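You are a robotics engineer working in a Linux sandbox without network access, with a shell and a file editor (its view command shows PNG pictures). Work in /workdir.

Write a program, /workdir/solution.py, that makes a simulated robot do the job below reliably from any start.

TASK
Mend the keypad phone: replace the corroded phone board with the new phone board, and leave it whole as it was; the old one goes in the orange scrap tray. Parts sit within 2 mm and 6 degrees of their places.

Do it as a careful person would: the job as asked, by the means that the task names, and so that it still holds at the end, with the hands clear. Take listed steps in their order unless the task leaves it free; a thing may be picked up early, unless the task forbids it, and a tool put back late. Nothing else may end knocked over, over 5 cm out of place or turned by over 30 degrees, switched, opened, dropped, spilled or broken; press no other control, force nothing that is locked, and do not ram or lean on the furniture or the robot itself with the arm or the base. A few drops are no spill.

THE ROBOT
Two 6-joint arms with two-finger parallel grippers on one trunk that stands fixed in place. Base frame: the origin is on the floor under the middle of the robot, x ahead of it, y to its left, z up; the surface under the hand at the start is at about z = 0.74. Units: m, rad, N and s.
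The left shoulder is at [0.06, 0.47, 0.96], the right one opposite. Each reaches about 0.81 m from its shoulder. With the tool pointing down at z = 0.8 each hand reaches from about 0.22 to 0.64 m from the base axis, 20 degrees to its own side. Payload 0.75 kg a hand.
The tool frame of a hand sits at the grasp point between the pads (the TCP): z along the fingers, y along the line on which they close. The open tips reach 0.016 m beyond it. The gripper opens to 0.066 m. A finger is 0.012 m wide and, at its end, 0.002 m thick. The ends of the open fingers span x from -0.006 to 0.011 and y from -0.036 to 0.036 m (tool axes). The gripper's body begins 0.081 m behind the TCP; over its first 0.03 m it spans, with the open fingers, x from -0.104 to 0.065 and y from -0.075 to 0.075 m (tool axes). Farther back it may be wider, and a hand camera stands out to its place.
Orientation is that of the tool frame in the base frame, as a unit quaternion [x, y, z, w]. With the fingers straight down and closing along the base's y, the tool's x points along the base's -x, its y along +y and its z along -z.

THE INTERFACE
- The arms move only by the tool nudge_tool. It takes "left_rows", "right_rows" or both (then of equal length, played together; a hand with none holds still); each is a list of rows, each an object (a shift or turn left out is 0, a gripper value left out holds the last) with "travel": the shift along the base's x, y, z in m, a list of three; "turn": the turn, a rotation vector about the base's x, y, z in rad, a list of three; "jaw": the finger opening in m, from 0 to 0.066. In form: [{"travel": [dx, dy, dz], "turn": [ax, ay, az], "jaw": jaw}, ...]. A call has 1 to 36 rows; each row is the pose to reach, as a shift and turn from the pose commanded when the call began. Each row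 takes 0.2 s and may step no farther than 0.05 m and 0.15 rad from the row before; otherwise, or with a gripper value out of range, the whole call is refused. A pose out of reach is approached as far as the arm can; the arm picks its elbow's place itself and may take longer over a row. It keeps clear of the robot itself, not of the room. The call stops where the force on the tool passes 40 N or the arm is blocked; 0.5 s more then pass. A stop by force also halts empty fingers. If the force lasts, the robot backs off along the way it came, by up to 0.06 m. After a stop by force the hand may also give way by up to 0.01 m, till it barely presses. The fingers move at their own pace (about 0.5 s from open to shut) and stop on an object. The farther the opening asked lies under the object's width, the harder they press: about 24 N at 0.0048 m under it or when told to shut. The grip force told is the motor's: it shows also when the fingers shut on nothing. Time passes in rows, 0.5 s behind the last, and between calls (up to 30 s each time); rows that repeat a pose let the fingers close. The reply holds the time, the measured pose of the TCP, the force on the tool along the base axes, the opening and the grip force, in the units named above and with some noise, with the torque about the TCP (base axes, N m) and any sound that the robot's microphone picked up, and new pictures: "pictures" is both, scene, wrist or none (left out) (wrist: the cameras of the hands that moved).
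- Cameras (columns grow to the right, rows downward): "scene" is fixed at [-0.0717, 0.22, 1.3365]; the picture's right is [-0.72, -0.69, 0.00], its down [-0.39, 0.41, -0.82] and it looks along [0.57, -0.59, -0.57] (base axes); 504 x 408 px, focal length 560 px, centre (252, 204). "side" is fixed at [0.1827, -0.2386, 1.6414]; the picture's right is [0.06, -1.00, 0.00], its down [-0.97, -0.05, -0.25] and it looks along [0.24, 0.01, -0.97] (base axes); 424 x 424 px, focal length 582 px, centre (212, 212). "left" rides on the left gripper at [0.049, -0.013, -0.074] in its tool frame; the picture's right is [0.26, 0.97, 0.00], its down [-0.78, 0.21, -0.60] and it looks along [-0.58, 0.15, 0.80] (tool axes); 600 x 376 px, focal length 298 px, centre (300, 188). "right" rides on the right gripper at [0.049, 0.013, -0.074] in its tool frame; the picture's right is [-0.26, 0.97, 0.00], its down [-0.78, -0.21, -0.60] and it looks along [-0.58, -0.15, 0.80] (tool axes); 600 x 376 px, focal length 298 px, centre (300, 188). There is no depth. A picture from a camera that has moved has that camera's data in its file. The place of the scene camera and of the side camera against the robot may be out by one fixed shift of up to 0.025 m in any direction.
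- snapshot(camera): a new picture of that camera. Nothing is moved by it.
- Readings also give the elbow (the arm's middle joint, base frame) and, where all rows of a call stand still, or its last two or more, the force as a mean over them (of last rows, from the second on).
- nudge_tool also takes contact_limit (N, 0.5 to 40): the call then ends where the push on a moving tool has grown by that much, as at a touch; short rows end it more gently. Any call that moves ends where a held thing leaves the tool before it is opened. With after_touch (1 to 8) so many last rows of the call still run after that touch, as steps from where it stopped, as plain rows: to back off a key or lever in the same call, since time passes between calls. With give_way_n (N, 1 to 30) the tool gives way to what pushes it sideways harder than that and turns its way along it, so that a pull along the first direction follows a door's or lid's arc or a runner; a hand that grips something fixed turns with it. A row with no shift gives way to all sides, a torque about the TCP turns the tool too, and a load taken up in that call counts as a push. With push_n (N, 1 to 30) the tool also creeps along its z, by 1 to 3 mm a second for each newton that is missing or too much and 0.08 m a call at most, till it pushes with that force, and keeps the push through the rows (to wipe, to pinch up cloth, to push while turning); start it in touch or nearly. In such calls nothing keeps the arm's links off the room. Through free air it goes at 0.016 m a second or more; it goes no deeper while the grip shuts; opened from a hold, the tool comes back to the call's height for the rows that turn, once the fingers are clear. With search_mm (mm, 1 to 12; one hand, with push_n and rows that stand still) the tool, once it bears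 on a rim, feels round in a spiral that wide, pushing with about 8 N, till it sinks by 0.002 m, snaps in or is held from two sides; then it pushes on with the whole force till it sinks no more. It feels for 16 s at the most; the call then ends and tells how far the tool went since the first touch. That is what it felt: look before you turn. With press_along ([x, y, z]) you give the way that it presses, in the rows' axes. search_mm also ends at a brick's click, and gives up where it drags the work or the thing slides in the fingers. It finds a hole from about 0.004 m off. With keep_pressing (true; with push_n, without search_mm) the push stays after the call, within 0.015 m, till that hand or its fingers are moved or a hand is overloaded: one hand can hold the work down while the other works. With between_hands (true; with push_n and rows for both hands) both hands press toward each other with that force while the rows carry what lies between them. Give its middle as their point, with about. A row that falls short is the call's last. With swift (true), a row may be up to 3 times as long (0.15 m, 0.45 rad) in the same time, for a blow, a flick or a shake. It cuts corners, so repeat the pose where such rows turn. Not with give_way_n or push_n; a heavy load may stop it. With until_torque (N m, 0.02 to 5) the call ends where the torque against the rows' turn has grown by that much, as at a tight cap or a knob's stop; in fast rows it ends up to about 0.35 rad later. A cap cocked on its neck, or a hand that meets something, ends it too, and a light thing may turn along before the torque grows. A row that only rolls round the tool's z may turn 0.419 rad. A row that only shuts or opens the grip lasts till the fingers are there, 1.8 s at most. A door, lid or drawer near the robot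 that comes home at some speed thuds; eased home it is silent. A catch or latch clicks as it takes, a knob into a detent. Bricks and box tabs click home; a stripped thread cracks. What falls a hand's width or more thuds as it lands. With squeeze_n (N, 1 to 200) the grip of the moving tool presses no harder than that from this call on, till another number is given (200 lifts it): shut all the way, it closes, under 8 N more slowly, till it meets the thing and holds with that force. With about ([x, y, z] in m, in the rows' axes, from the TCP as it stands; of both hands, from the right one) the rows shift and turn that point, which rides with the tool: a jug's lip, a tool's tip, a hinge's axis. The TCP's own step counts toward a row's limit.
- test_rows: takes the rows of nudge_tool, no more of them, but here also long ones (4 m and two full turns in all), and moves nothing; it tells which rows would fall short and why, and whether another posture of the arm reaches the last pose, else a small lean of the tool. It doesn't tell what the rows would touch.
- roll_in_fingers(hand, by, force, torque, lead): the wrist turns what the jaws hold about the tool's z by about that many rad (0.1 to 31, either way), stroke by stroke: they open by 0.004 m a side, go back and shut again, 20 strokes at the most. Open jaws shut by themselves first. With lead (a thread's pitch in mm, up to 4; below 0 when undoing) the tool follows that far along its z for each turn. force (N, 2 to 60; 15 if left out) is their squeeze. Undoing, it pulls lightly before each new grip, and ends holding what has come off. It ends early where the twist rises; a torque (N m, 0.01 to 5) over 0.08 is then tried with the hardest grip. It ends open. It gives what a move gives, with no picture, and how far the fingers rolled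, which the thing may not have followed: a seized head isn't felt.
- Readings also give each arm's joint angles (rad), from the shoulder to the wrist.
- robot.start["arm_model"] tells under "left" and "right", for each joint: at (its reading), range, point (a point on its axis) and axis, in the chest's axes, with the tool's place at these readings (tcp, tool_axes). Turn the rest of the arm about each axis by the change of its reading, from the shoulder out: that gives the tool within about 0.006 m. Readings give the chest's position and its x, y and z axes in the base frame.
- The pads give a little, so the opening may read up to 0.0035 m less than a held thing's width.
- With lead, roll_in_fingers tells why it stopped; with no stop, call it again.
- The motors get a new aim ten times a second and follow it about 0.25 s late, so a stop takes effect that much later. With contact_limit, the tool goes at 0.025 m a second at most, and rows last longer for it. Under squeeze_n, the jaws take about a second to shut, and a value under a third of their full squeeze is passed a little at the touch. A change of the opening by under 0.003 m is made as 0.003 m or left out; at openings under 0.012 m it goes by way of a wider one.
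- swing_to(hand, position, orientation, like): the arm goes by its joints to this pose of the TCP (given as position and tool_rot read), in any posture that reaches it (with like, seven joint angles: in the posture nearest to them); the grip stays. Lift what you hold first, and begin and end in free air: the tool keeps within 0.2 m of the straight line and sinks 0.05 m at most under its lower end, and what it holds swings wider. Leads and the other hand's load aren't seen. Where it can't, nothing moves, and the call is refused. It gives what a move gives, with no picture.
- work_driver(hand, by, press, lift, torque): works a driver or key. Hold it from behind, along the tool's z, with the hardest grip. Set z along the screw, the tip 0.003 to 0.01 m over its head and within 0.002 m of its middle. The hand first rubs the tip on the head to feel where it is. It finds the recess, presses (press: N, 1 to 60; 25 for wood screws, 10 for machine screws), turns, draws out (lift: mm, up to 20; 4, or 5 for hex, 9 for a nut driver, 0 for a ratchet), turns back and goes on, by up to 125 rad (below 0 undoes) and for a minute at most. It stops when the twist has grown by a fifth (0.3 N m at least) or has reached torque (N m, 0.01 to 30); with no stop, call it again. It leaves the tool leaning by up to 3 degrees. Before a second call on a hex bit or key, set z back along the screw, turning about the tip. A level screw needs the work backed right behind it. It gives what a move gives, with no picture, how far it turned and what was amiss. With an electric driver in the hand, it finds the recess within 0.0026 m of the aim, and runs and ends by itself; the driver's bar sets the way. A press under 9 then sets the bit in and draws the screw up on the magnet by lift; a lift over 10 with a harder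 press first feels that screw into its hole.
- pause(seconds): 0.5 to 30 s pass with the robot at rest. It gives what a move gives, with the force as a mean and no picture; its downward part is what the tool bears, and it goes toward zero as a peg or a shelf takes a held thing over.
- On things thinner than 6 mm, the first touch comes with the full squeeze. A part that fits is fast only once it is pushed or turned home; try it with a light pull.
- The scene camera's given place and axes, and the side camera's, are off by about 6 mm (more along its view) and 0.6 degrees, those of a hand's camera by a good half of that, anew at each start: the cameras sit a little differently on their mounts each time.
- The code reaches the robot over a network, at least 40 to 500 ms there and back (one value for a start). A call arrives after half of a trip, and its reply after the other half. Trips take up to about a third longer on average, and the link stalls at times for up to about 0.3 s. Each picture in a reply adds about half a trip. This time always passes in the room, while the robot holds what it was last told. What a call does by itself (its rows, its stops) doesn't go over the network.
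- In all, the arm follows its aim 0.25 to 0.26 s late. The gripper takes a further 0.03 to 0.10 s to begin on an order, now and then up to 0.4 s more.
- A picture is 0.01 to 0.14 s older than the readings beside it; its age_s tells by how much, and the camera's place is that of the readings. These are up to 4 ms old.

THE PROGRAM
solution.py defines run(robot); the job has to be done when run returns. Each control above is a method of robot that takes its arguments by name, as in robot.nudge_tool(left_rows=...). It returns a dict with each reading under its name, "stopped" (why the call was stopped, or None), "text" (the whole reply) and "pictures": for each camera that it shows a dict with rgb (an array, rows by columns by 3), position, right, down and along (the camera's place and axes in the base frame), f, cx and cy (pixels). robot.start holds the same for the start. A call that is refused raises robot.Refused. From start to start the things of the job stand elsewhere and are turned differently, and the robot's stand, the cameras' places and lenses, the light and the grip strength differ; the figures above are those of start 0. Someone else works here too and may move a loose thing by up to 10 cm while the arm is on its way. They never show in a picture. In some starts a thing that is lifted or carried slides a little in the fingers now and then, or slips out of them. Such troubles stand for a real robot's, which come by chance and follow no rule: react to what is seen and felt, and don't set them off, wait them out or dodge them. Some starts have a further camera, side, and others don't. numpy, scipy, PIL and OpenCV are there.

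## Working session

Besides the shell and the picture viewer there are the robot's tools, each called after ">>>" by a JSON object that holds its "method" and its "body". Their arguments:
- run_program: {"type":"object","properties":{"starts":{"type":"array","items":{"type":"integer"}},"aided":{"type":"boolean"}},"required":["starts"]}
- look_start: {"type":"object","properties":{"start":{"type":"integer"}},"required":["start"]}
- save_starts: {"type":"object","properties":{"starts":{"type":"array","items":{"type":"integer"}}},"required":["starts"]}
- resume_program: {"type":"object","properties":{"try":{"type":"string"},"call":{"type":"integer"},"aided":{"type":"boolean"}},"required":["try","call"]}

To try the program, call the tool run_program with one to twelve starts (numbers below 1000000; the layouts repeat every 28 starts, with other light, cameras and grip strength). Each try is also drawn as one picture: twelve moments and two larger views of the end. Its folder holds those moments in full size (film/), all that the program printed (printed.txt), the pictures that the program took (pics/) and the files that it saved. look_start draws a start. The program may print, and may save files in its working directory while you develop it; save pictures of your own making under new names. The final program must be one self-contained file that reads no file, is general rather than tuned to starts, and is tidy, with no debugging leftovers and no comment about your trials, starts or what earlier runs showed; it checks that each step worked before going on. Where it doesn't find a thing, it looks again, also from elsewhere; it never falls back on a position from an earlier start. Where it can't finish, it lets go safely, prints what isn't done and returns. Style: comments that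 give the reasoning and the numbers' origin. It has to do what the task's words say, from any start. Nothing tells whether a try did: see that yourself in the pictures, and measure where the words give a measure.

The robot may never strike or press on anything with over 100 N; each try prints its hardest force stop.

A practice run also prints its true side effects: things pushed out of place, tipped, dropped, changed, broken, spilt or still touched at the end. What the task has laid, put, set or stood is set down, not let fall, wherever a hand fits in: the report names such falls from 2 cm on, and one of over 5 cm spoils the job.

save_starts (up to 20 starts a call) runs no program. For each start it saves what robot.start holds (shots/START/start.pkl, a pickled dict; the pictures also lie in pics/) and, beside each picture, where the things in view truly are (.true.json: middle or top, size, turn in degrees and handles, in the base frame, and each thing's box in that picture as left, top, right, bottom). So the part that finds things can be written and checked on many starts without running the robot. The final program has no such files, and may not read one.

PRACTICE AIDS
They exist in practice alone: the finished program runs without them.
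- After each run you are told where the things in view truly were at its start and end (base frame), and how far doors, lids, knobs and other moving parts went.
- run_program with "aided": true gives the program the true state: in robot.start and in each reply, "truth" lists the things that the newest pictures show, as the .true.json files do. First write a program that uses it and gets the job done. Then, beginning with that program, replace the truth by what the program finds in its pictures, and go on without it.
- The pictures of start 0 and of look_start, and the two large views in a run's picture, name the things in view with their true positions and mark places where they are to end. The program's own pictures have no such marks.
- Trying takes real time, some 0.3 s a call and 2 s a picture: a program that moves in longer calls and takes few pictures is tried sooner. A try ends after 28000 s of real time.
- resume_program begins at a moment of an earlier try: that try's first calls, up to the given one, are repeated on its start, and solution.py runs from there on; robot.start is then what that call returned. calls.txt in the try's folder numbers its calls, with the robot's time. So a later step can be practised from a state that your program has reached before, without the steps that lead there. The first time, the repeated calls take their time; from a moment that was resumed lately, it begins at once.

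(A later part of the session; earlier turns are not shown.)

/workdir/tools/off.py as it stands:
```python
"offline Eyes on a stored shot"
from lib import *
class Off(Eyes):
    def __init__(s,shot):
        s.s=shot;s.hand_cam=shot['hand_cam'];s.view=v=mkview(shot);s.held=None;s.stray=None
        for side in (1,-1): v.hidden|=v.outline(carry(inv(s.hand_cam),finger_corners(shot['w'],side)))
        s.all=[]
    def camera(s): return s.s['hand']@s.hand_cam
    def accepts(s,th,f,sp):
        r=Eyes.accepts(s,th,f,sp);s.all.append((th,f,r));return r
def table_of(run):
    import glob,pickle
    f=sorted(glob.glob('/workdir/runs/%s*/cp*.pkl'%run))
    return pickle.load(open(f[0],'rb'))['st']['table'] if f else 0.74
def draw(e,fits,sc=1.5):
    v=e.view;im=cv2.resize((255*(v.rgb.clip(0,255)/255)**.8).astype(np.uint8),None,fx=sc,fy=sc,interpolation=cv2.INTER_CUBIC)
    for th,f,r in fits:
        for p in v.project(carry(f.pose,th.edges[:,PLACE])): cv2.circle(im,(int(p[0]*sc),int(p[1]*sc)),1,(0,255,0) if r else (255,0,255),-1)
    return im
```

View /workdir/view/a.png

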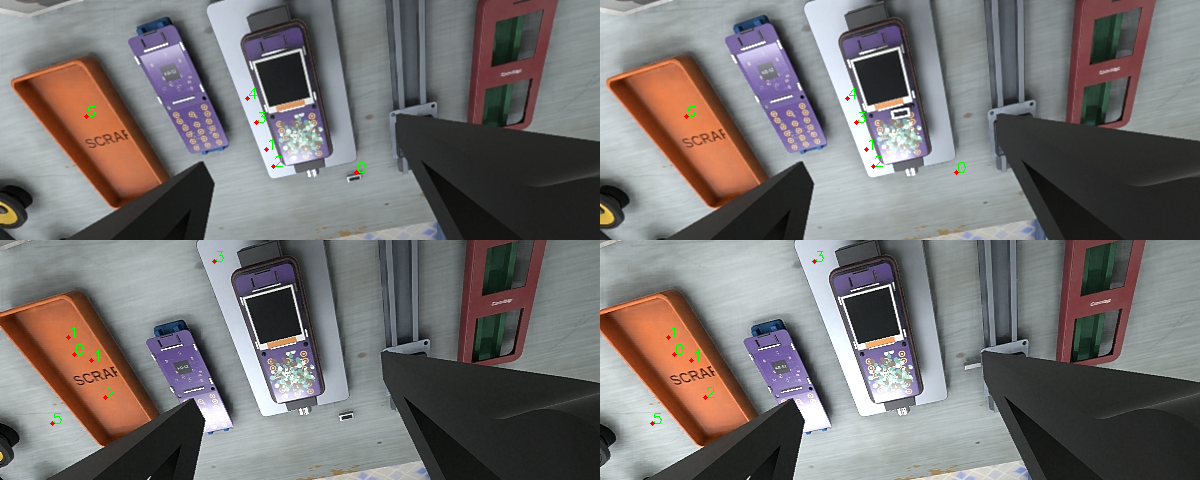

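```bash
cd /workdir && ls && wc -l src/*.py && cat build.sh drill.sh plan.sh case.sh && cat tools/chg.py
```

```text
__pycache__
build.sh
case.sh
dev_base.py
dev_ctl.py
dev_run.py
dev_w.py
dev_x.py
dev_x1.py
dev_x2.py
dev_x3.py
dev_x4.py
dev_x5.py
dev_x6.py
dev_y.py
dev_z.py
drill.sh
pics
plan.sh
runs
shots
solution.py
src
src_v1
src_v2
src_v3
src_v4
src_v5
src_v6
start0
tools
view
  278 src/arm.py
  140 src/bench.py
  323 src/geom.py
  813 src/job.py
  270 src/models.py
   56 src/models0.py
 1880 total
#!/bin/bash
cd /workdir
cat src/geom.py src/arm.py src/models.py src/bench.py src/job.py dev_run.py > solution.py
[ -n "$1" ] && echo "$1" >> solution.py
python3 -m py_compile solution.py && python3 -m pyflakes solution.py 2>/dev/null | head
#!/bin/bash
# ./drill.sh cover keypad earpiece screen old new  (numbers of drops)
cd /workdir; ./build.sh "DRILLS={'front cover':$1,'keypad':$2,'earpiece':$3,'screen':$4,'old board':$5,'new board':$6}"; cat dev_x.py >> solution.py; python3 -m py_compile solution.py
#!/bin/bash
# ./plan.sh "python line" : full job with dev_y.py (PLAN={'remove old board':1,...}; SHORT stops after the new board)
cd /workdir; ./build.sh; cat dev_y.py >> solution.py; echo "$1" >> solution.py; python3 -m py_compile solution.py
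#!/bin/bash
# ./case.sh "CASES=[(run,call,name)]" : then resume_program at that call (right after a drop)
cd /workdir; ./build.sh "$1"; cat dev_w.py >> solution.py; python3 -m py_compile solution.py
"change detection on stored overview pairs"
from off import *
import re,glob
def pairs(runs):
    for run in runs:
        S=load(run);last=None;seen=False
        for i,s in enumerate(S):
            if s['tag'].startswith('look<overlook<locate'): last=i;seen=False
            elif s['tag'].startswith('look<overlook<seek') and last is not None and not seen:
                seen=True;yield run,last,i,S[last],s
if __name__=='__main__':
  ims=[]
  for run,a,b,A,B in pairs(sys.argv[1:]):
    if (run[-2:],b) not in (('24',116),('t5',94)): continue
    e,f=Off(A),Off(B);print(run,a,b,np.round(gap(A['read'],B['read'])*1e3,1),A['w'],B['w'])
    P=f.view.project(np.array(f.view.changes_since(e.view,6)))
    for v in (e.view,f.view):
        im=v.rgb.clip(0,255).astype(np.uint8).copy()
        for k,p in enumerate(P): cv2.putText(im,str(k),tuple(p.astype(int).tolist()),0,.5,(0,255,0),1);cv2.circle(im,tuple(p.astype(int).tolist()),2,(255,0,0),-1)
        ims.append(im[:240])
  save('/workdir/view/a.png',tile(ims,2))
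```

```bash
cd /workdir && cat src/geom.py
```

```text
import copy
import functools
import itertools
import math

import cv2
import numpy as np
from scipy import ndimage, special
from scipy.spatial.transform import Rotation

MM = 0.001
DEG = math.pi / 180


# ---------------------------------------------------------------- frames
# A pose is a 4 x 4 matrix. "a_b" is frame b as seen from frame a.

def pose(shift=(0, 0, 0), turn=(0, 0, 0)):
    """The pose with this origin and this rotation vector."""
    out = np.eye(4)
    out[:3, :3] = Rotation.from_rotvec(turn).as_matrix()
    out[:3, 3] = shift
    return out


def at_mm(x=0.0, y=0.0, z=0.0, yaw=0.0):
    return pose((x * MM, y * MM, z * MM), (0, 0, yaw))


def inv(a_b):
    out = np.eye(4)
    out[:3, :3] = a_b[:3, :3].T
    out[:3, 3] = -a_b[:3, :3].T @ a_b[:3, 3]
    return out


def carry(a_b, points):
    return np.asarray(points) @ a_b[:3, :3].T + a_b[:3, 3]


def turn_of(a_b):
    return Rotation.from_matrix(a_b[:3, :3]).as_rotvec()


def yaw_of(a_b):
    return math.atan2(a_b[1, 0], a_b[0, 0])


def six(a_b):
    return np.r_[a_b[:3, 3], turn_of(a_b)]


def spread(xy, z, tilt, yaw):
    """Standard deviations of a pose in its own axes, from mm and degrees."""
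    return np.array([xy * MM, xy * MM, z * MM, tilt * DEG, tilt * DEG, yaw * DEG])


# ---------------------------------------------------------------- edge models
# Colour weights: the weighted sum of r, g, b is higher inside an outline than
# outside. Differences of channels ignore shadows and glare on grey things.
RED = (1.0, -0.5, -0.5)
PURPLE = (0.3, -1.0, 0.7)
GOLD = (0.6, 0.4, -1.0)
GREEN = (-0.6, 1.0, -0.4)
BLUE = (-1.0, 0.2, 0.8)
ORANGE = (1.0, 0.0, -1.0)
LIGHT = (1 / 3, 1 / 3, 1 / 3)
DARK = (-1 / 3, -1 / 3, -1 / 3)
BLACK = (-0.3, -0.4, -0.3)  # as DARK, but of two edges close together the darker one counts
EITHER = (0.3, 0.4, 0.3)  # for bare metal, which is lighter or darker as the lamp falls

# An edge model is an array with a row for each sample point: place (3),
# outward normal (3), depth of the wall under the edge, colour weights (3),
# direction of the edge (3).
PLACE, NORMAL, WALL, COLOUR, RUN = slice(0, 3), slice(3, 6), 6, slice(7, 10), slice(10, 13)
ONLY_FAR = -1.0  # as a wall depth: use the edge only where its wall is hidden


def edge_rows(points, normals, z, colour, wall):
    n = len(points)
    normals = np.c_[normals, np.zeros(n)]
    return np.c_[np.asarray(points) * MM, np.full(n, z * MM), normals, np.full(n, wall * MM),
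                 np.tile(colour, (n, 1)), np.cross((0, 0, 1), normals)]


def slanted(a, b, outward, colour, count):
    """An edge between two points in space (mm)."""
    a, b = np.array(a, float) * MM, np.array(b, float) * MM
    points = a + np.outer((np.arange(count) + 0.5) / count, b - a)
    rest = np.r_[outward, 0, colour, (b - a) / np.linalg.norm(b - a)]
    return np.c_[points, np.tile(rest, (count, 1))]


def line(a, b, z, colour, wall=0.0, step=1.5):
    """A level edge from a to b (mm), with the coloured side on its left."""
    a, b = np.array(a, float), np.array(b, float)
    length = np.linalg.norm(b - a)
    n = max(2, round(length / step))
    points = a + np.outer((np.arange(n) + 0.5) / n, b - a)
    normal = np.array([b[1] - a[1], a[0] - b[0]]) / length
    return edge_rows(points, np.tile(normal, (n, 1)), z, colour, wall)


def box(x0, x1, y0, y1, z, colour, wall=0.0, corner=0.7, step=1.5, sides="NRFL", hole=False):
    """The straight sides (Near, Right, Far, Left) of a rectangle or of a hole."""
    c = corner
    ends = {"N": ((x0, y1 - c), (x0, y0 + c)), "R": ((x0 + c, y0), (x1 - c, y0)),
            "F": ((x1, y0 + c), (x1, y1 - c)), "L": ((x1 - c, y1), (x0 + c, y1))}
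    order = -1 if hole else 1
    return np.vstack([line(*ends[s][::order], z, colour, wall, step) for s in sides])


def ring(x, y, radius, z, colour, wall=0.0, count=10, hole=False):
    angle = np.arange(count) * 2 * math.pi / count
    out = np.c_[np.cos(angle), np.sin(angle)]
    return edge_rows((x, y) + radius * out, -out if hole else out, z, colour, wall)


def moved(edges, a_b):
    out = edges.copy()
    out[:, PLACE] = carry(a_b, edges[:, PLACE])
    for columns in (NORMAL, RUN):
        out[:, columns] = edges[:, columns] @ a_b[:3, :3].T
    return out


def outlines_from(eye, edges):
    """Where the model's colours end as seen from this point, and which points count."""
    place = edges[:, PLACE].copy()
    sight = eye - place
    facing = np.sum(sight * edges[:, NORMAL], 1) / np.linalg.norm(sight, axis=1)
    # A wall that faces the camera carries the colour down to its foot.
    place[:, 2] -= np.where(facing > 0, np.maximum(edges[:, WALL], 0), 0)
    return place, (edges[:, WALL] >= 0) | (facing < 0.03)


# ---------------------------------------------------------------- pictures

class View:
    """One picture, and a mask of what the fingers and their load hide in it."""

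    def __init__(self, picture):
        self.rgb = np.array(picture["rgb"], np.float32)
        self.f = picture["f"]
        self.centre = np.array([picture["cx"], picture["cy"]])
        self.hidden = np.zeros(self.rgb.shape[:2], np.uint8)

    def project(self, points):
        return self.centre + self.f * points[..., :2] / np.maximum(points[..., 2:], 1e-3)

    def sample(self, pixels, image=None):
        """Values at these places; the middle of the first pixel is (0.5, 0.5)."""
        grid = (pixels - 0.5).astype(np.float32)
        return cv2.remap(self.rgb if image is None else image, grid[..., 0], grid[..., 1],
                         cv2.INTER_LINEAR, borderMode=cv2.BORDER_REPLICATE)

    def shows(self, pixels):
        rows, columns = self.hidden.shape
        u, v = np.floor(pixels).astype(int).T
        inside = (u >= 3) & (u < columns - 3) & (v >= 3) & (v < rows - 3)
        return inside & (self.hidden[v.clip(0, rows - 1), u.clip(0, columns - 1)] == 0)

    def outline(self, points, margin=3):
        """Mask of the convex hull of points that are given in the camera's frame."""
        mask = np.zeros_like(self.hidden)
        pixels = np.round(self.project(points).clip(-4000, 4000)).astype(np.int32)
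        hull = cv2.convexHull(pixels)
        cv2.fillConvexPoly(mask, hull, 1)
        if margin:
            cv2.polylines(mask, [hull], True, 1, 2 * margin)
        return mask

    def changes_since(self, earlier, count=3):
        """Lines of sight to where the picture differs most from one taken at about the same place."""
        now, then = (cv2.GaussianBlur(view.rgb, (0, 0), 0.7) for view in (self, earlier))
        shown = 1 - cv2.dilate(self.hidden, np.ones((9, 9)), borderValue=1)
        warp = np.eye(3, dtype=np.float32)
        for blur in (15, 3):
            warp = cv2.findTransformECC(now.mean(2), then.mean(2), warp, cv2.MOTION_HOMOGRAPHY,
                                        (cv2.TERM_CRITERIA_COUNT, 25, 0), shown, blur)[1]
        then = cv2.warpPerspective(then, warp, shown.shape[::-1], flags=cv2.INTER_LINEAR | cv2.WARP_INVERSE_MAP,
                                   borderMode=cv2.BORDER_REPLICATE)
        # Only what no shift of a pixel explains counts.
        near = np.ones((3, 3))
        excess = np.maximum(now - cv2.dilate(then, near), cv2.erode(then, near) - now).max(2)
        change = cv2.GaussianBlur((excess - 3).clip(0, 25) * shown, (0, 0), 5)
        sights = []
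        for _ in range(count):
            peak = cv2.minMaxLoc(change)[3]
            sights.append(np.r_[(np.add(peak, 0.5) - self.centre) / self.f, 1])
            cv2.circle(change, peak, 18, 0, -1)
        return sights

    def from_above(self, cam_plane, half, cell):
        """A square of a plane as seen from above (rows along x), and where it shows."""
        ticks = np.arange(-half, half + 1) * cell
        grid = np.stack([*np.meshgrid(ticks, ticks, indexing="ij"), np.zeros((len(ticks),) * 2)], -1)
        pixels = self.project(carry(cam_plane, grid)).clip(-9, 9999)
        blur = 0.4 * cell * self.f / np.linalg.norm(cam_plane[:3, 3])
        picture = self.sample(pixels, cv2.GaussianBlur(self.rgb, (0, 0), blur))
        return picture, self.shows(pixels.reshape(-1, 2)).reshape(grid.shape[:2])

    def search(self, edges, guess, span, turn, cell, count=4):
        """The best matches of a level model within span and turn of the guess."""
        level = np.median(edges[:, 2])
        edges = edges[::math.ceil(len(edges) / 160)]
        radius = np.linalg.norm(edges[:, :2], axis=1).max()
        reach, rim = math.ceil(span / cell), math.ceil((radius + 0.03) / cell)
        picture, shown = self.from_above(guess @ pose((0, 0, level)), reach + rim, cell)
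        shown = cv2.erode(shown.astype(np.float32), np.ones((3, 3)))

        @functools.cache
        def response(colour, sector):
            """Near 1 by an edge of this colour and direction, near 0 in clutter."""
            signal = picture @ np.array(colour, np.float32)
            dx, dy = (cv2.Sobel(signal, -1, k, 1 - k, scale=-1 / 8) for k in (0, 1))
            cos, sin = math.cos(sector * math.pi / 8), math.sin(sector * math.pi / 8)
            fall = dx * cos + dy * sin
            fall = (abs(fall) if colour == EITHER else fall) - abs(dy * cos - dx * sin)
            edge = cv2.dilate(((fall - 1) / 6).clip(0, 1) * shown, np.ones((3, 3)))
            return (cv2.blur(edge, (3, 3)) - 0.7 * cv2.blur(edge, (17, 17))) * shown

        eye = inv(guess)[:3, 3]
        size = 2 * reach + 1
        best, best_yaw = np.full((size, size), -1.0), np.zeros((size, size))
        for yaw in np.linspace(-turn, turn, 2 * math.ceil(turn * radius / cell / 2) + 1):
            turned = moved(edges, at_mm(yaw=yaw))
            place, usable = outlines_from(eye, turned)
            # Each point is carried along its line of sight into the rectified plane.
            flat = eye[:2] + (place - eye)[:, :2] * ((eye[2] - level) / (eye[2] - place[:, 2:]))
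            corners = rim + np.round(flat / cell).astype(int).clip(-rim, rim)
            sectors = np.round(np.arctan2(turned[:, 4], turned[:, 3]) * 8 / math.pi) % 16
            total, seen = np.zeros((2, size, size), np.float32)
            for k in np.flatnonzero(usable):
                window = tuple(slice(c, c + size) for c in corners[k])
                total += response(tuple(turned[k, COLOUR]), sectors[k])[window]
                seen += shown[window]
            score = total / (0.6 * seen + 0.4 * usable.sum())
            best_yaw[score > best] = yaw
            best = np.maximum(best, score)
        matches = []
        for _ in range(count):
            i, j = np.unravel_index(best.argmax(), best.shape)
            shift = ((i - reach) * cell, (j - reach) * cell, 0)
            matches.append(guess @ pose(shift, (0, 0, best_yaw[i, j])))
            best[max(i - 4, 0):i + 5, max(j - 4, 0):j + 5] = -1
        return matches

    def find_edges(self, edges, cam_thing, reach):
        """Seek each visible model point along its normal, within reach pixels.

        Gives the indices of the visible points, their places, their normals in
        the picture, the found places along these normals and the contrasts.
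        """
        place, usable = outlines_from(inv(cam_thing)[:3, 3], edges)
        in_cam = carry(cam_thing, place)
        pixel = self.project(in_cam)
        index = np.flatnonzero(usable & (in_cam[:, 2] > 0.02) & self.shows(pixel))
        place, pixel, normal3 = place[index], pixel[index], edges[index, NORMAL]
        if len(index) == 0:
            return index, place, pixel, np.zeros(0), np.zeros(0)
        tangent = self.project(carry(cam_thing, place + 1e-4 * edges[index, RUN])) - pixel
        tangent /= np.linalg.norm(tangent, axis=1, keepdims=True)
        normal = tangent[:, ::-1] * (1, -1)
        outward = self.project(carry(cam_thing, place + 1e-4 * normal3)) - pixel
        normal *= np.sign(np.sum(normal * outward, 1, keepdims=True))
        steps = np.arange(-reach - 3, reach + 3.01, 0.5)
        lines = pixel[:, None] + steps[:, None] * normal[:, None]
        rgb = sum(self.sample(lines + k * tangent[:, None]) for k in (-1, 0, 1)) / 3
        signal = np.einsum("nsc,nc->ns", rgb, edges[index, COLOUR])
        black = np.all(edges[index, COLOUR] == BLACK, 1)
        signal[black] = -80 * np.log(10 - signal[black])
        # The fall of the signal per pixel, smoothed over about the lens's blur.
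        fall = -2 * ndimage.gaussian_filter1d(signal, 1.4, axis=1, order=1, mode="nearest")
        either = np.all(edges[index, COLOUR] == EITHER, 1)
        fall[either] = abs(fall[either])
        peak = (fall[:, 1:-1] >= fall[:, :-2]) & (fall[:, 1:-1] > fall[:, 2:])
        near = np.exp(-0.5 * (steps[1:-1] / (0.7 * reach)) ** 2) * (abs(steps[1:-1]) <= reach)
        merit = np.sqrt(fall[:, 1:-1].clip(0)) * peak * near
        best = merit.argmax(1) + 1
        rows = np.arange(len(index))
        before, top, after = (fall[rows, best + k] for k in (-1, 0, 1))
        bend = np.minimum(before - 2 * top + after, -1e-6)
        offset = steps[best] + 0.25 * ((before - after) / bend).clip(-1, 1)
        contrast = np.where(merit.max(1) > 0, top, 0)
        return index, place, normal, np.sum(normal * pixel, 1) + offset, contrast

    def fit(self, edges, guess, doubt, reaches=(8, 5, 3, 2, 2), bloom=1e-3):
        """Fit a model's pose in the camera's frame; guess and doubt are the prior.

        bloom is how far (pixels) glare may have moved all edges in or out alike.
        """
        cam_thing, swell = guess, 0.0
        prior = np.diag(1 / np.r_[doubt, bloom] ** 2)
        for reach in reaches:
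            index, place, normal, found, contrast = self.find_edges(edges, cam_thing, reach)
            if len(index) < 8:
                return Fit(cam_thing, [], len(index))
            # Grain gives falls of up to about 1.5 grey levels per pixel.
            trust = ((contrast - 1.5) / 4).clip(0, 1)
            for scale in np.geomspace(reach, max(0.5 + bloom, reach / 5), 4):
                in_cam = carry(cam_thing, place)
                miss = found - np.sum(normal * self.project(in_cam), 1) - swell
                push = self.f / in_cam[:, 2:] * np.c_[
                    normal, -np.sum(normal * in_cam[:, :2], 1) / in_cam[:, 2]]
                push = push @ cam_thing[:3, :3]
                jacobian = np.c_[push, np.cross(place, push), np.ones(len(push))]
                # Neighbouring points err alike, so each counts as good to 1 pixel.
                weight = trust / (1 + (miss / scale) ** 2) ** 2
                information = jacobian.T @ (weight[:, None] * jacobian) + prior
                pull = jacobian.T @ (weight * miss) - prior @ np.r_[six(inv(guess) @ cam_thing), swell]
                step = np.linalg.solve(information, pull)
                cam_thing, swell = cam_thing @ pose(step[:3], step[3:6]), swell + step[6]
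        return Fit(cam_thing, contrast[(abs(miss) < 1 + bloom) & (trust > 0.3)], len(index))


class Fit:
    """A fitted pose, how many of the visible model points agree with it, and how clearly they show."""

    def __init__(self, cam_thing, contrasts, visible):
        self.pose, self.hits = cam_thing, len(contrasts)
        self.share = self.hits / max(visible, 1)
        self.strength = self.share * np.sqrt(contrasts).sum()
```

```bash
cd /workdir && cat src/arm.py src/bench.py
```

```text
# ---------------------------------------------------------------- the arm
# The hand frame has its origin between the ends of the fingers. With the
# fingers down its axes are the base's: x ahead, y along the jaws, z up.
TOOL_HAND = pose((0.0035, 0, 0.016), (0, math.pi, 0))
OPEN = 0.066
JOINTS = [0, 1, 3, 4, 5, 6]  # the third of the seven readings is no real joint
LIFT, ELBOW, ROLL = 1, 2, 5

# Friction holds each joint until its aim is this far away (rad), and each new
# aim scatters by the second amount; both come from stepping single joints.
STICTION = np.array([2.55, 0, 0, 2.9, 2.6, 3.0]) * 1e-3
SCATTER = np.array([1.5, 2.8, 3.3, 2.4, 3.1, 3.0]) * 1e-3
ENCODER_STEP = 1.53e-3
# The friction and the sag of shoulder and elbow grow with the lever on which the
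# hand's weight acts (rad per m); fitted to some hundred moves over the table.
LOADED_STICTION, SAG = 0.027, 0.04
# A descent that meets something ends at this force (N); friction shows up to 5.
GUARD = 12


class Mishap(Exception):
    """A step did not work; it may be tried again."""


class Blocked(Mishap):
    """Something is in the way of the fingers."""


class TooFar(Mishap):
    """No posture of the arm reaches a pose."""


def gap(a, b):
    """Shift and turn, in the base's axes, that lead from pose a to pose b."""
    return np.r_[b[:3, 3] - a[:3, 3], turn_of(b @ inv(a))]


def shifted(a, step):
    """Pose a after a shift (and turn) in the base's axes."""
    out = a.copy()
    out[:3, 3] += step[:3]
    if len(step) == 6:
        out[:3, :3] = Rotation.from_rotvec(step[3:]).as_matrix() @ a[:3, :3]
    return out


def raised(a, height):
    return shifted(a, (0, 0, height))


class Arm:
    """The right arm, driven so that the fingers come to rest where they are sent."""

    def __init__(self, robot):
        self.robot = robot
        self.reply = robot.start
        model, chest = robot.start["arm_model"]["right"], robot.start["chest position"]
        self.zero = np.array(model["at"])[JOINTS]
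        self.points = np.array(model["point"])[JOINTS] + chest
        self.axes = np.array(model["axis"])[JOINTS]
        self.limits = np.array(model["range"])[JOINTS]
        axes = Rotation.from_matrix(np.array(model["tool_axes"]).T)
        self.zero_hand = pose(np.add(model["tcp"], chest), axes.as_rotvec()) @ TOOL_HAND
        # The joint angles at which the present command would leave no friction.
        self.aim, self.aim_variance = self.joints(), np.full(6, 1e-4)
        self.sounds = []
        # The turn from the hand's attitude as read to its true one. It comes from
        # errors of the joints, so it is kept in axes that turn with the first one.
        self.lean = Rotation.identity()

    def joints(self):
        return np.array(self.reply["right_joint angles"])[JOINTS]

    def read(self):
        turn = Rotation.from_quat(self.reply["right_tool_rot"]).as_rotvec()
        return pose(self.reply["right_position"], turn) @ TOOL_HAND

    def hand(self):
        return shifted(self.read(), np.r_[0, 0, 0, self.swing().apply(self.lean.as_rotvec())])

    def swing(self):
        return Rotation.from_rotvec((0, 0, self.joints()[0]))

    def correct(self, turn):
        """Note that the hand is truly turned by this much more, about the base's axes."""
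        self.lean = Rotation.from_rotvec(self.swing().inv().apply(turn)) * self.lean

    def width(self):
        return self.reply["right_width"]

    def force(self):
        return np.array(self.reply.get("right_mean force", self.reply["right_ft_force"]))

    def bearing(self):
        """The upward force that the shoulder's lift motor shows, with its friction."""
        lever = self.forward(self.joints())[1][:, LIFT]
        return lever @ np.r_[self.force(), self.reply["right_ft_torque"]] / lever[2]

    def arc(self):
        """The shift of the hand per unit of rise when the lift joint moves alone."""
        lever = self.forward(self.joints())[1][:3, LIFT]
        return lever / lever[2]

    def forward(self, joints):
        """The hand's pose at these joint angles, and its Jacobian."""
        chain, axes, points = np.eye(4), [], []
        for point, axis, angle in zip(self.points, self.axes, joints - self.zero):
            axes.append(chain[:3, :3] @ axis)
            points.append(carry(chain, point))
            chain = chain @ pose(point, axis * angle) @ pose(-point)
        hand = chain @ self.zero_hand
        return hand, np.r_[np.cross(axes, hand[:3, 3] - np.array(points)).T, np.array(axes).T]

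    def stiction(self, joints):
        return STICTION + LOADED_STICTION * abs(self.forward(joints)[1][2])

    def command(self, aim):
        """The pose of the tool that has to be asked for so that it sags to this aim."""
        return self.forward(aim + SAG * self.forward(aim)[1][2])[0] @ inv(TOOL_HAND)

    def inverse(self, goal, joints):
        for _ in range(3):
            hand, jacobian = self.forward(joints)
            joints = joints + np.linalg.solve(jacobian, gap(hand, goal))
        return joints

    def solve(self, goal):
        """The joint angles for a pose, with the wrist's roll within half a turn; None if out of reach."""
        joints, now = self.joints(), self.hand()
        joints[ROLL] -= yaw_of(goal) - yaw_of(now)
        begin, goal = self.forward(joints)[0], shifted(self.forward(self.joints())[0], gap(now, goal))
        for share in (0.25, 0.5, 0.75, 1, 1):
            joints = self.inverse(shifted(begin, share * gap(begin, goal)), joints)
        joints[ROLL] = (joints[ROLL] + math.pi) % (2 * math.pi) - math.pi
        free = np.all((joints > self.limits[:, 0] + 0.05) & (joints < self.limits[:, 1] - 0.05))
        # With the elbow straighter than 0.7 rad the hand no longer follows well.
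        if free and joints[ELBOW] > 0.7 and np.linalg.norm(gap(self.forward(joints)[0], goal)) < 1 * MM:
            return joints
        return None

    def within_reach(self, goal):
        """The pose itself or the same with the wrist leaning in, or turned short of its roll's limit."""
        inward = np.cross(goal[:3, 3] - self.points[0], (0, 0, 1))
        for yaw in (0, 10, -10):
            for angle in range(0, 33, 2):
                leaning = shifted(goal @ at_mm(yaw=yaw * DEG), np.r_[0, 0, 0, angle * DEG * inward / np.linalg.norm(inward)])
                if self.solve(leaning) is not None:
                    return leaning
        raise TooFar("the hand does not reach its goal")

    def roll_to(self, angle):
        """Turn the last joint alone; it cannot pass the half turn, so no short cut."""
        step = np.eye(6)[ROLL] * (angle - self.aim[ROLL]) / 2
        count = math.ceil(abs(step[ROLL]) / 0.14)
        for _ in range(2):
            self.send([self.aim + step * (k + 1) / count for k in (*range(count), count - 1)])

    def send(self, aims, jaw=None, touching=False, **options):
        """Play these joint aims as rows, and update the estimate of the aim."""
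        before, origin = self.joints(), self.command(self.aim)
        rows = []
        for aim in aims:
            step = gap(origin, self.command(aim))
            rows.append({"travel": step[:3].tolist(), "turn": step[3:].tolist()})
            if jaw is not None:
                rows[-1]["jaw"] = float(np.clip(jaw, 0, OPEN))
        try:
            self.reply = self.robot.nudge_tool(right_rows=rows, pictures="none", **options)
        except self.robot.Refused as refusal:
            raise Mishap(f"a move was refused: {refusal}") from refusal
        if self.reply.get("heard"):
            self.sounds.append(self.reply["heard"])
        # A long move changes the sag by about 0.4 % of its length.
        self.aim_variance += 2e-4 ** 2 + (0.004 * np.linalg.norm(aims[-1] - self.aim)) ** 2
        self.aim = aims[-1]
        if self.reply["stopped"] or "out of reach" in self.reply["text"]:
            self.aim, self.aim_variance = self.joints(), np.full(6, 1e-4)
        elif not touching:
            self.learn_aim(self.joints() - before)
        if self.reply["stopped"]:
            raise Blocked("a move was " + self.reply["stopped"])

    def learn_aim(self, went):
        """A Kalman filter for each joint's aim.

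        A joint that moved trails its aim by its stiction. One that stood still
        only tells that its aim is no farther than that, which cuts off the
        tail of the estimate.
        """
        slack, moved = self.aim - self.joints(), abs(went) > ENCODER_STEP / 2
        side = np.sign(np.where(moved, went, slack))
        sigma = np.sqrt(self.aim_variance + (1.35 * SCATTER) ** 2)
        excess = (side * slack - self.stiction(self.joints()) - ~moved * ENCODER_STEP / 2) / sigma
        tail = math.sqrt(2 / math.pi) / special.erfcx(excess.clip(-20) / math.sqrt(2))
        self.aim = self.aim - side * np.where(moved, excess, tail) * self.aim_variance / sigma
        self.aim_variance *= 1 - np.where(moved, 1, tail * (tail - excess)) * self.aim_variance / sigma ** 2

    def path(self, goal, pace):
        """Joint aims along a straight line, each leading its joint by the stiction."""
        step = gap(self.hand(), goal)
        joints = self.joints()
        begin = self.forward(joints)[0]
        count = math.ceil(max(np.linalg.norm(step[:3]) / pace, np.linalg.norm(step[3:]) / 0.08, 1))
        count = min(count, 32)
        aims = []
        for k in range(1, count + 1):
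            last, joints = joints, self.inverse(shifted(begin, step * k / count), joints)
            lead = ((joints - last) * count / SCATTER / 2).clip(-1, 1)
            aims.append(joints + lead * self.stiction(joints))
        return aims

    def move(self, goal, pace=0.025, **options):
        aims = self.path(goal, pace)
        self.send(aims + aims[-1:] * 2, **options)

    def settle(self, goal, xy=0.5 * MM, z=1.5 * MM, turn=0.6 * DEG, along=(0, 0, 1), tries=12):
        """Creep up to a pose, moving only those joints that are worth their scatter.

        The hand may end up to z higher or lower, on the line of direction along.
        """
        if np.linalg.norm(gap(self.hand(), goal)[:3]) > 10 * MM:
            self.move(goal, pace=0.01, contact_limit=GUARD)
        scale = np.eye(6)
        scale[:2, 2] = -np.array(along[:2])
        scale /= np.array([xy, xy, z, turn, turn, turn])[:, None]
        for _ in range(tries):
            if self.bearing() > 6:
                raise Blocked("the hand bears on something")
            error = scale @ gap(self.hand(), goal)
            if np.all(abs(error) <= 1):
                break
            joints = self.joints()
            jacobian = scale @ self.forward(joints)[1]
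            risk = np.sum((0.6 * SCATTER * jacobian) ** 2, 0)
            best = (math.inf, None)
            for code in range(1, 64):
                used = (code >> np.arange(6)) & 1 == 1
                step = np.zeros(6)
                step[used] = np.linalg.lstsq(jacobian[:, used], error, rcond=None)[0]
                cost = np.sum((error - jacobian @ step) ** 2) + risk[used].sum()
                best = min(best, (cost, step), key=lambda pair: pair[0])
            step = best[1]
            self.send([joints + step + np.sign(step) * (self.stiction(joints) - 0.7 * SCATTER)] * 2)

    def sink(self, depth):
        """Aim this far under the hand by the lift joint alone.

        Friction holds the other joints, so the hand keeps to one known arc.
        """
        aim = self.joints()
        step = -depth / self.forward(aim)[1][2, LIFT]
        aim[LIFT] += step + np.sign(step) * self.stiction(aim)[LIFT]
        self.send([aim] * 3, touching=True)

    def deepen(self, depth):
        """Lower the aim farther along that arc."""
        step = -depth / self.forward(self.aim)[1][2, LIFT]
        self.send([self.aim + step * np.eye(6)[LIFT]] * 3, touching=True)

    def press(self, depth):
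        """Lower the aim straight down; on something firm each mm adds about 1.6 N."""
        self.send([self.inverse(raised(self.forward(self.aim)[0], -depth), self.aim)] * 3, touching=True)

    def slide(self, shift):
        """Aim sideways, while the lift joint keeps up its pressure."""
        joints = self.joints()
        step = np.linalg.solve(self.forward(joints)[1], np.r_[shift[:2], 0, 0, 0, 0])
        aim = joints + step + (step / SCATTER).clip(-1, 1) * self.stiction(joints)
        aim[LIFT] = self.aim[LIFT] + step[LIFT]
        self.send([aim] * 3, touching=True)

    def relax(self):
        self.send([self.joints()] * 2, touching=True)

    def jaws(self, opening, **options):
        self.send([self.aim] * 6, jaw=opening, touching=True, **options)


# ---------------------------------------------------------------- seeing
TABLE = 0.74
LIFTS = (0, 8, -8)


def uncovered(edges, eye, blocks):
    """The model points that none of these upright blocks hides from the eye."""
    sight = eye - edges[:, PLACE]
    keep = np.ones(len(edges), bool)
    for corners in blocks:
        low, high = corners.min(0), corners.max(0)
        for z in (low[2], high[2]):
            rise = (z - edges[:, 2]).clip(0)[:, None]
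            crossing = edges[:, :2] + sight[:, :2] * rise / sight[:, 2:]
            inside = np.all((crossing > low[:2] - 0.5 * MM) & (crossing < high[:2] + 0.5 * MM), 1)
            keep &= ~(inside & (edges[:, 2] < high[2] - 0.1 * MM))
    return edges[keep]


class Eyes:
    """Measures the things with the wrist camera.

    The readings are off by some mm and degrees, but steadily so around any one
    posture. So each thing is measured anew, against the hand, before it is used.
    """

    def __init__(self, robot):
        self.robot, self.arm = robot, Arm(robot)
        self.hand_cam = HAND_CAM
        self.gain = None
        self.view = None
        self.held, self.hand_part = None, None
        self.stray = None  # a part that has fallen or was moved, until it is put down again

    def camera(self):
        return self.arm.hand() @ self.hand_cam

    def look(self):
        """A new picture, with the fingers and their load masked and the table's grey made 140."""
        self.view = view = View(self.robot.snapshot(camera="right")["pictures"]["right"])
        for side in (1, -1):
            corners = finger_corners(self.arm.width(), side)
            view.hidden |= view.outline(carry(inv(self.hand_cam), corners))
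        if self.gain is None:
            self.gain = 140 / np.median(view.rgb[view.hidden == 0], axis=0)
        view.rgb *= self.gain
        if self.held:
            self.check_hold()

    def measure_mount(self):
        """Fit the outlines of the fingers, which tell the camera's place on the hand."""
        bare = copy.copy(self.view)
        bare.hidden = np.zeros_like(bare.hidden)
        return bare.fit(finger_edges(self.arm.width()), inv(HAND_CAM), spread(3, 3.5, 0.25, 0.25),
                        reaches=(25, 16, 10, 6, 3, 2, 2))

    def accepts(self, thing, fit, span):
        """A wide search meets more chance likenesses, so it asks for more. A fallen part may be partly hidden."""
        least = thing.least_share * (0.75 if thing is self.stray and not thing.small else 1)
        if fit.hits < 25 or fit.share < max(least, 0.76 * (span > 0.05)):
            return False
        if span > 0.05 and isinstance(thing, Part) and fit.hits < min(0.45 * len(thing.edges), 110):
            return False
        if not thing.tint or span < (0.025 if isinstance(thing, Part) else 0.01):
            return True
        points, test = thing.tint
        pixels = self.view.project(carry(fit.pose, points))
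        pixels = pixels[self.view.shows(pixels)]
        return test(self.view.sample(pixels[None])[0]) if len(pixels) > 40 else not isinstance(thing, Part)

    def match(self, thing, edges, guess, doubt, span=0.0, turn=0.0):
        """The best fit of a model near a guess, or within span and turn of it, if any."""
        view, cam_guess = self.view, inv(self.camera()) @ guess
        if thing.small:
            # It does not show its tilt, and its size gives its height only to about 5 mm.
            height = 20 * MM if doubt[2] > 5 * MM else 0.05 * MM
            doubt = np.r_[doubt[:2], height, 0.1 * DEG, 0.1 * DEG, doubt[5]]
        # A far reach may catch a glint beside a small thing's edge, so that gets a short one too.
        fits = [view.fit(edges, cam_guess, doubt, reaches, thing.bloom)
                for reaches in [(6, 4, 3, 2, 2)] + [(3, 2, 2)] * thing.small]
        if span:
            cell = max(1.5 * np.linalg.norm(cam_guess[:3, 3]) / view.f, span / 130)
            # From near by, a height that is 10 mm off changes the scale by a tenth, so three are tried.
            for lift in LIFTS if 10 * MM < span < 50 * MM and doubt[2] >= 3 * MM and not thing.small else (0,):
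                starts = view.search(edges, cam_guess @ at_mm(z=lift), span, turn, cell, 4 + 4 * thing.small)
                fits += [view.fit(edges, start, doubt, bloom=thing.bloom) for start in starts]
        fits = [fit for fit in fits if self.accepts(thing, fit, span)]
        # A blank face's edges may be lighter or darker, so grain passes for them unless their contrast counts.
        blank = np.all(edges[:, COLOUR] == EITHER)
        return max(fits, key=lambda fit: fit.strength if blank else fit.hits * fit.share, default=None)

    def edges_of(self, thing, without=()):
        """What shows of a thing and of the parts on it; those named in without only hide."""
        eye = (inv(thing.pose) @ self.camera())[:3, 3]
        layers = [(thing, np.eye(4)), *thing.load.items()]
        blocks = [carry(spot, layer.corners) for layer, spot in layers]
        return np.vstack([uncovered(moved(layer.edges, spot), eye, blocks[k + 1:])
                          for k, (layer, spot) in enumerate(layers) if layer not in without])

    def measure(self, thing, doubt, span=0.0, turn=0.0, without=()):
        """Update a thing's pose from the newest picture; tells whether it was seen."""
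        fit = self.match(thing, self.edges_of(thing, without), thing.pose, doubt, span, turn)
        if fit:
            thing.pose = self.camera() @ fit.pose
        return fit is not None

    def level_by(self, thing):
        """What stands level shows how the hand truly leans."""
        seen = inv(self.camera()) @ thing.pose
        self.arm.correct(np.cross(thing.pose[:3, 2], (0, 0, 1)))
        thing.pose = self.camera() @ seen

    def grips(self, part):
        """The pads give by about 0.8 mm; on anything else the jaws stop farther off."""
        return -2.5 * MM < self.arm.width() - part.width < 1.2 * MM

    def check_hold(self):
        """Measure how the held part lies in the fingers, and mask it in the view."""
        part, view = self.held, self.view
        if not self.grips(part):
            raise Mishap(f"the {part.name} is not between the fingers")
        guess = self.arm.hand() @ self.hand_part
        fit = self.match(part, part.edges, guess, spread(1, 0.5, 1, 1))
        if not fit or fit.share < 0.8:
            # It may have slid. Glare costs points too, so another pose has to be clearly better.
            other = self.match(part, part.edges, guess, spread(3, 3, 6, 3), 15 * MM, 6 * DEG)
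            if other and (not fit or other.hits > 1.12 * fit.hits):
                fit = other
        if fit:
            self.hand_part = self.hand_cam @ fit.pose
        elif part.hold_number == 0:  # in the other holds the fingers may hide too much of it
            raise Mishap(f"the {part.name} is not seen in the fingers")
        part.pose, cam_part = self.arm.hand() @ self.hand_part, inv(self.hand_cam) @ self.hand_part
        mask = view.outline(carry(cam_part, part.corners), margin=2)
        for window in part.windows:
            upper, lower = (view.outline(carry(cam_part, window[k::2]), 0) for k in (0, 1))
            mask &= 1 - cv2.erode(upper & lower, np.ones((5, 5)))
        view.hidden |= mask
```

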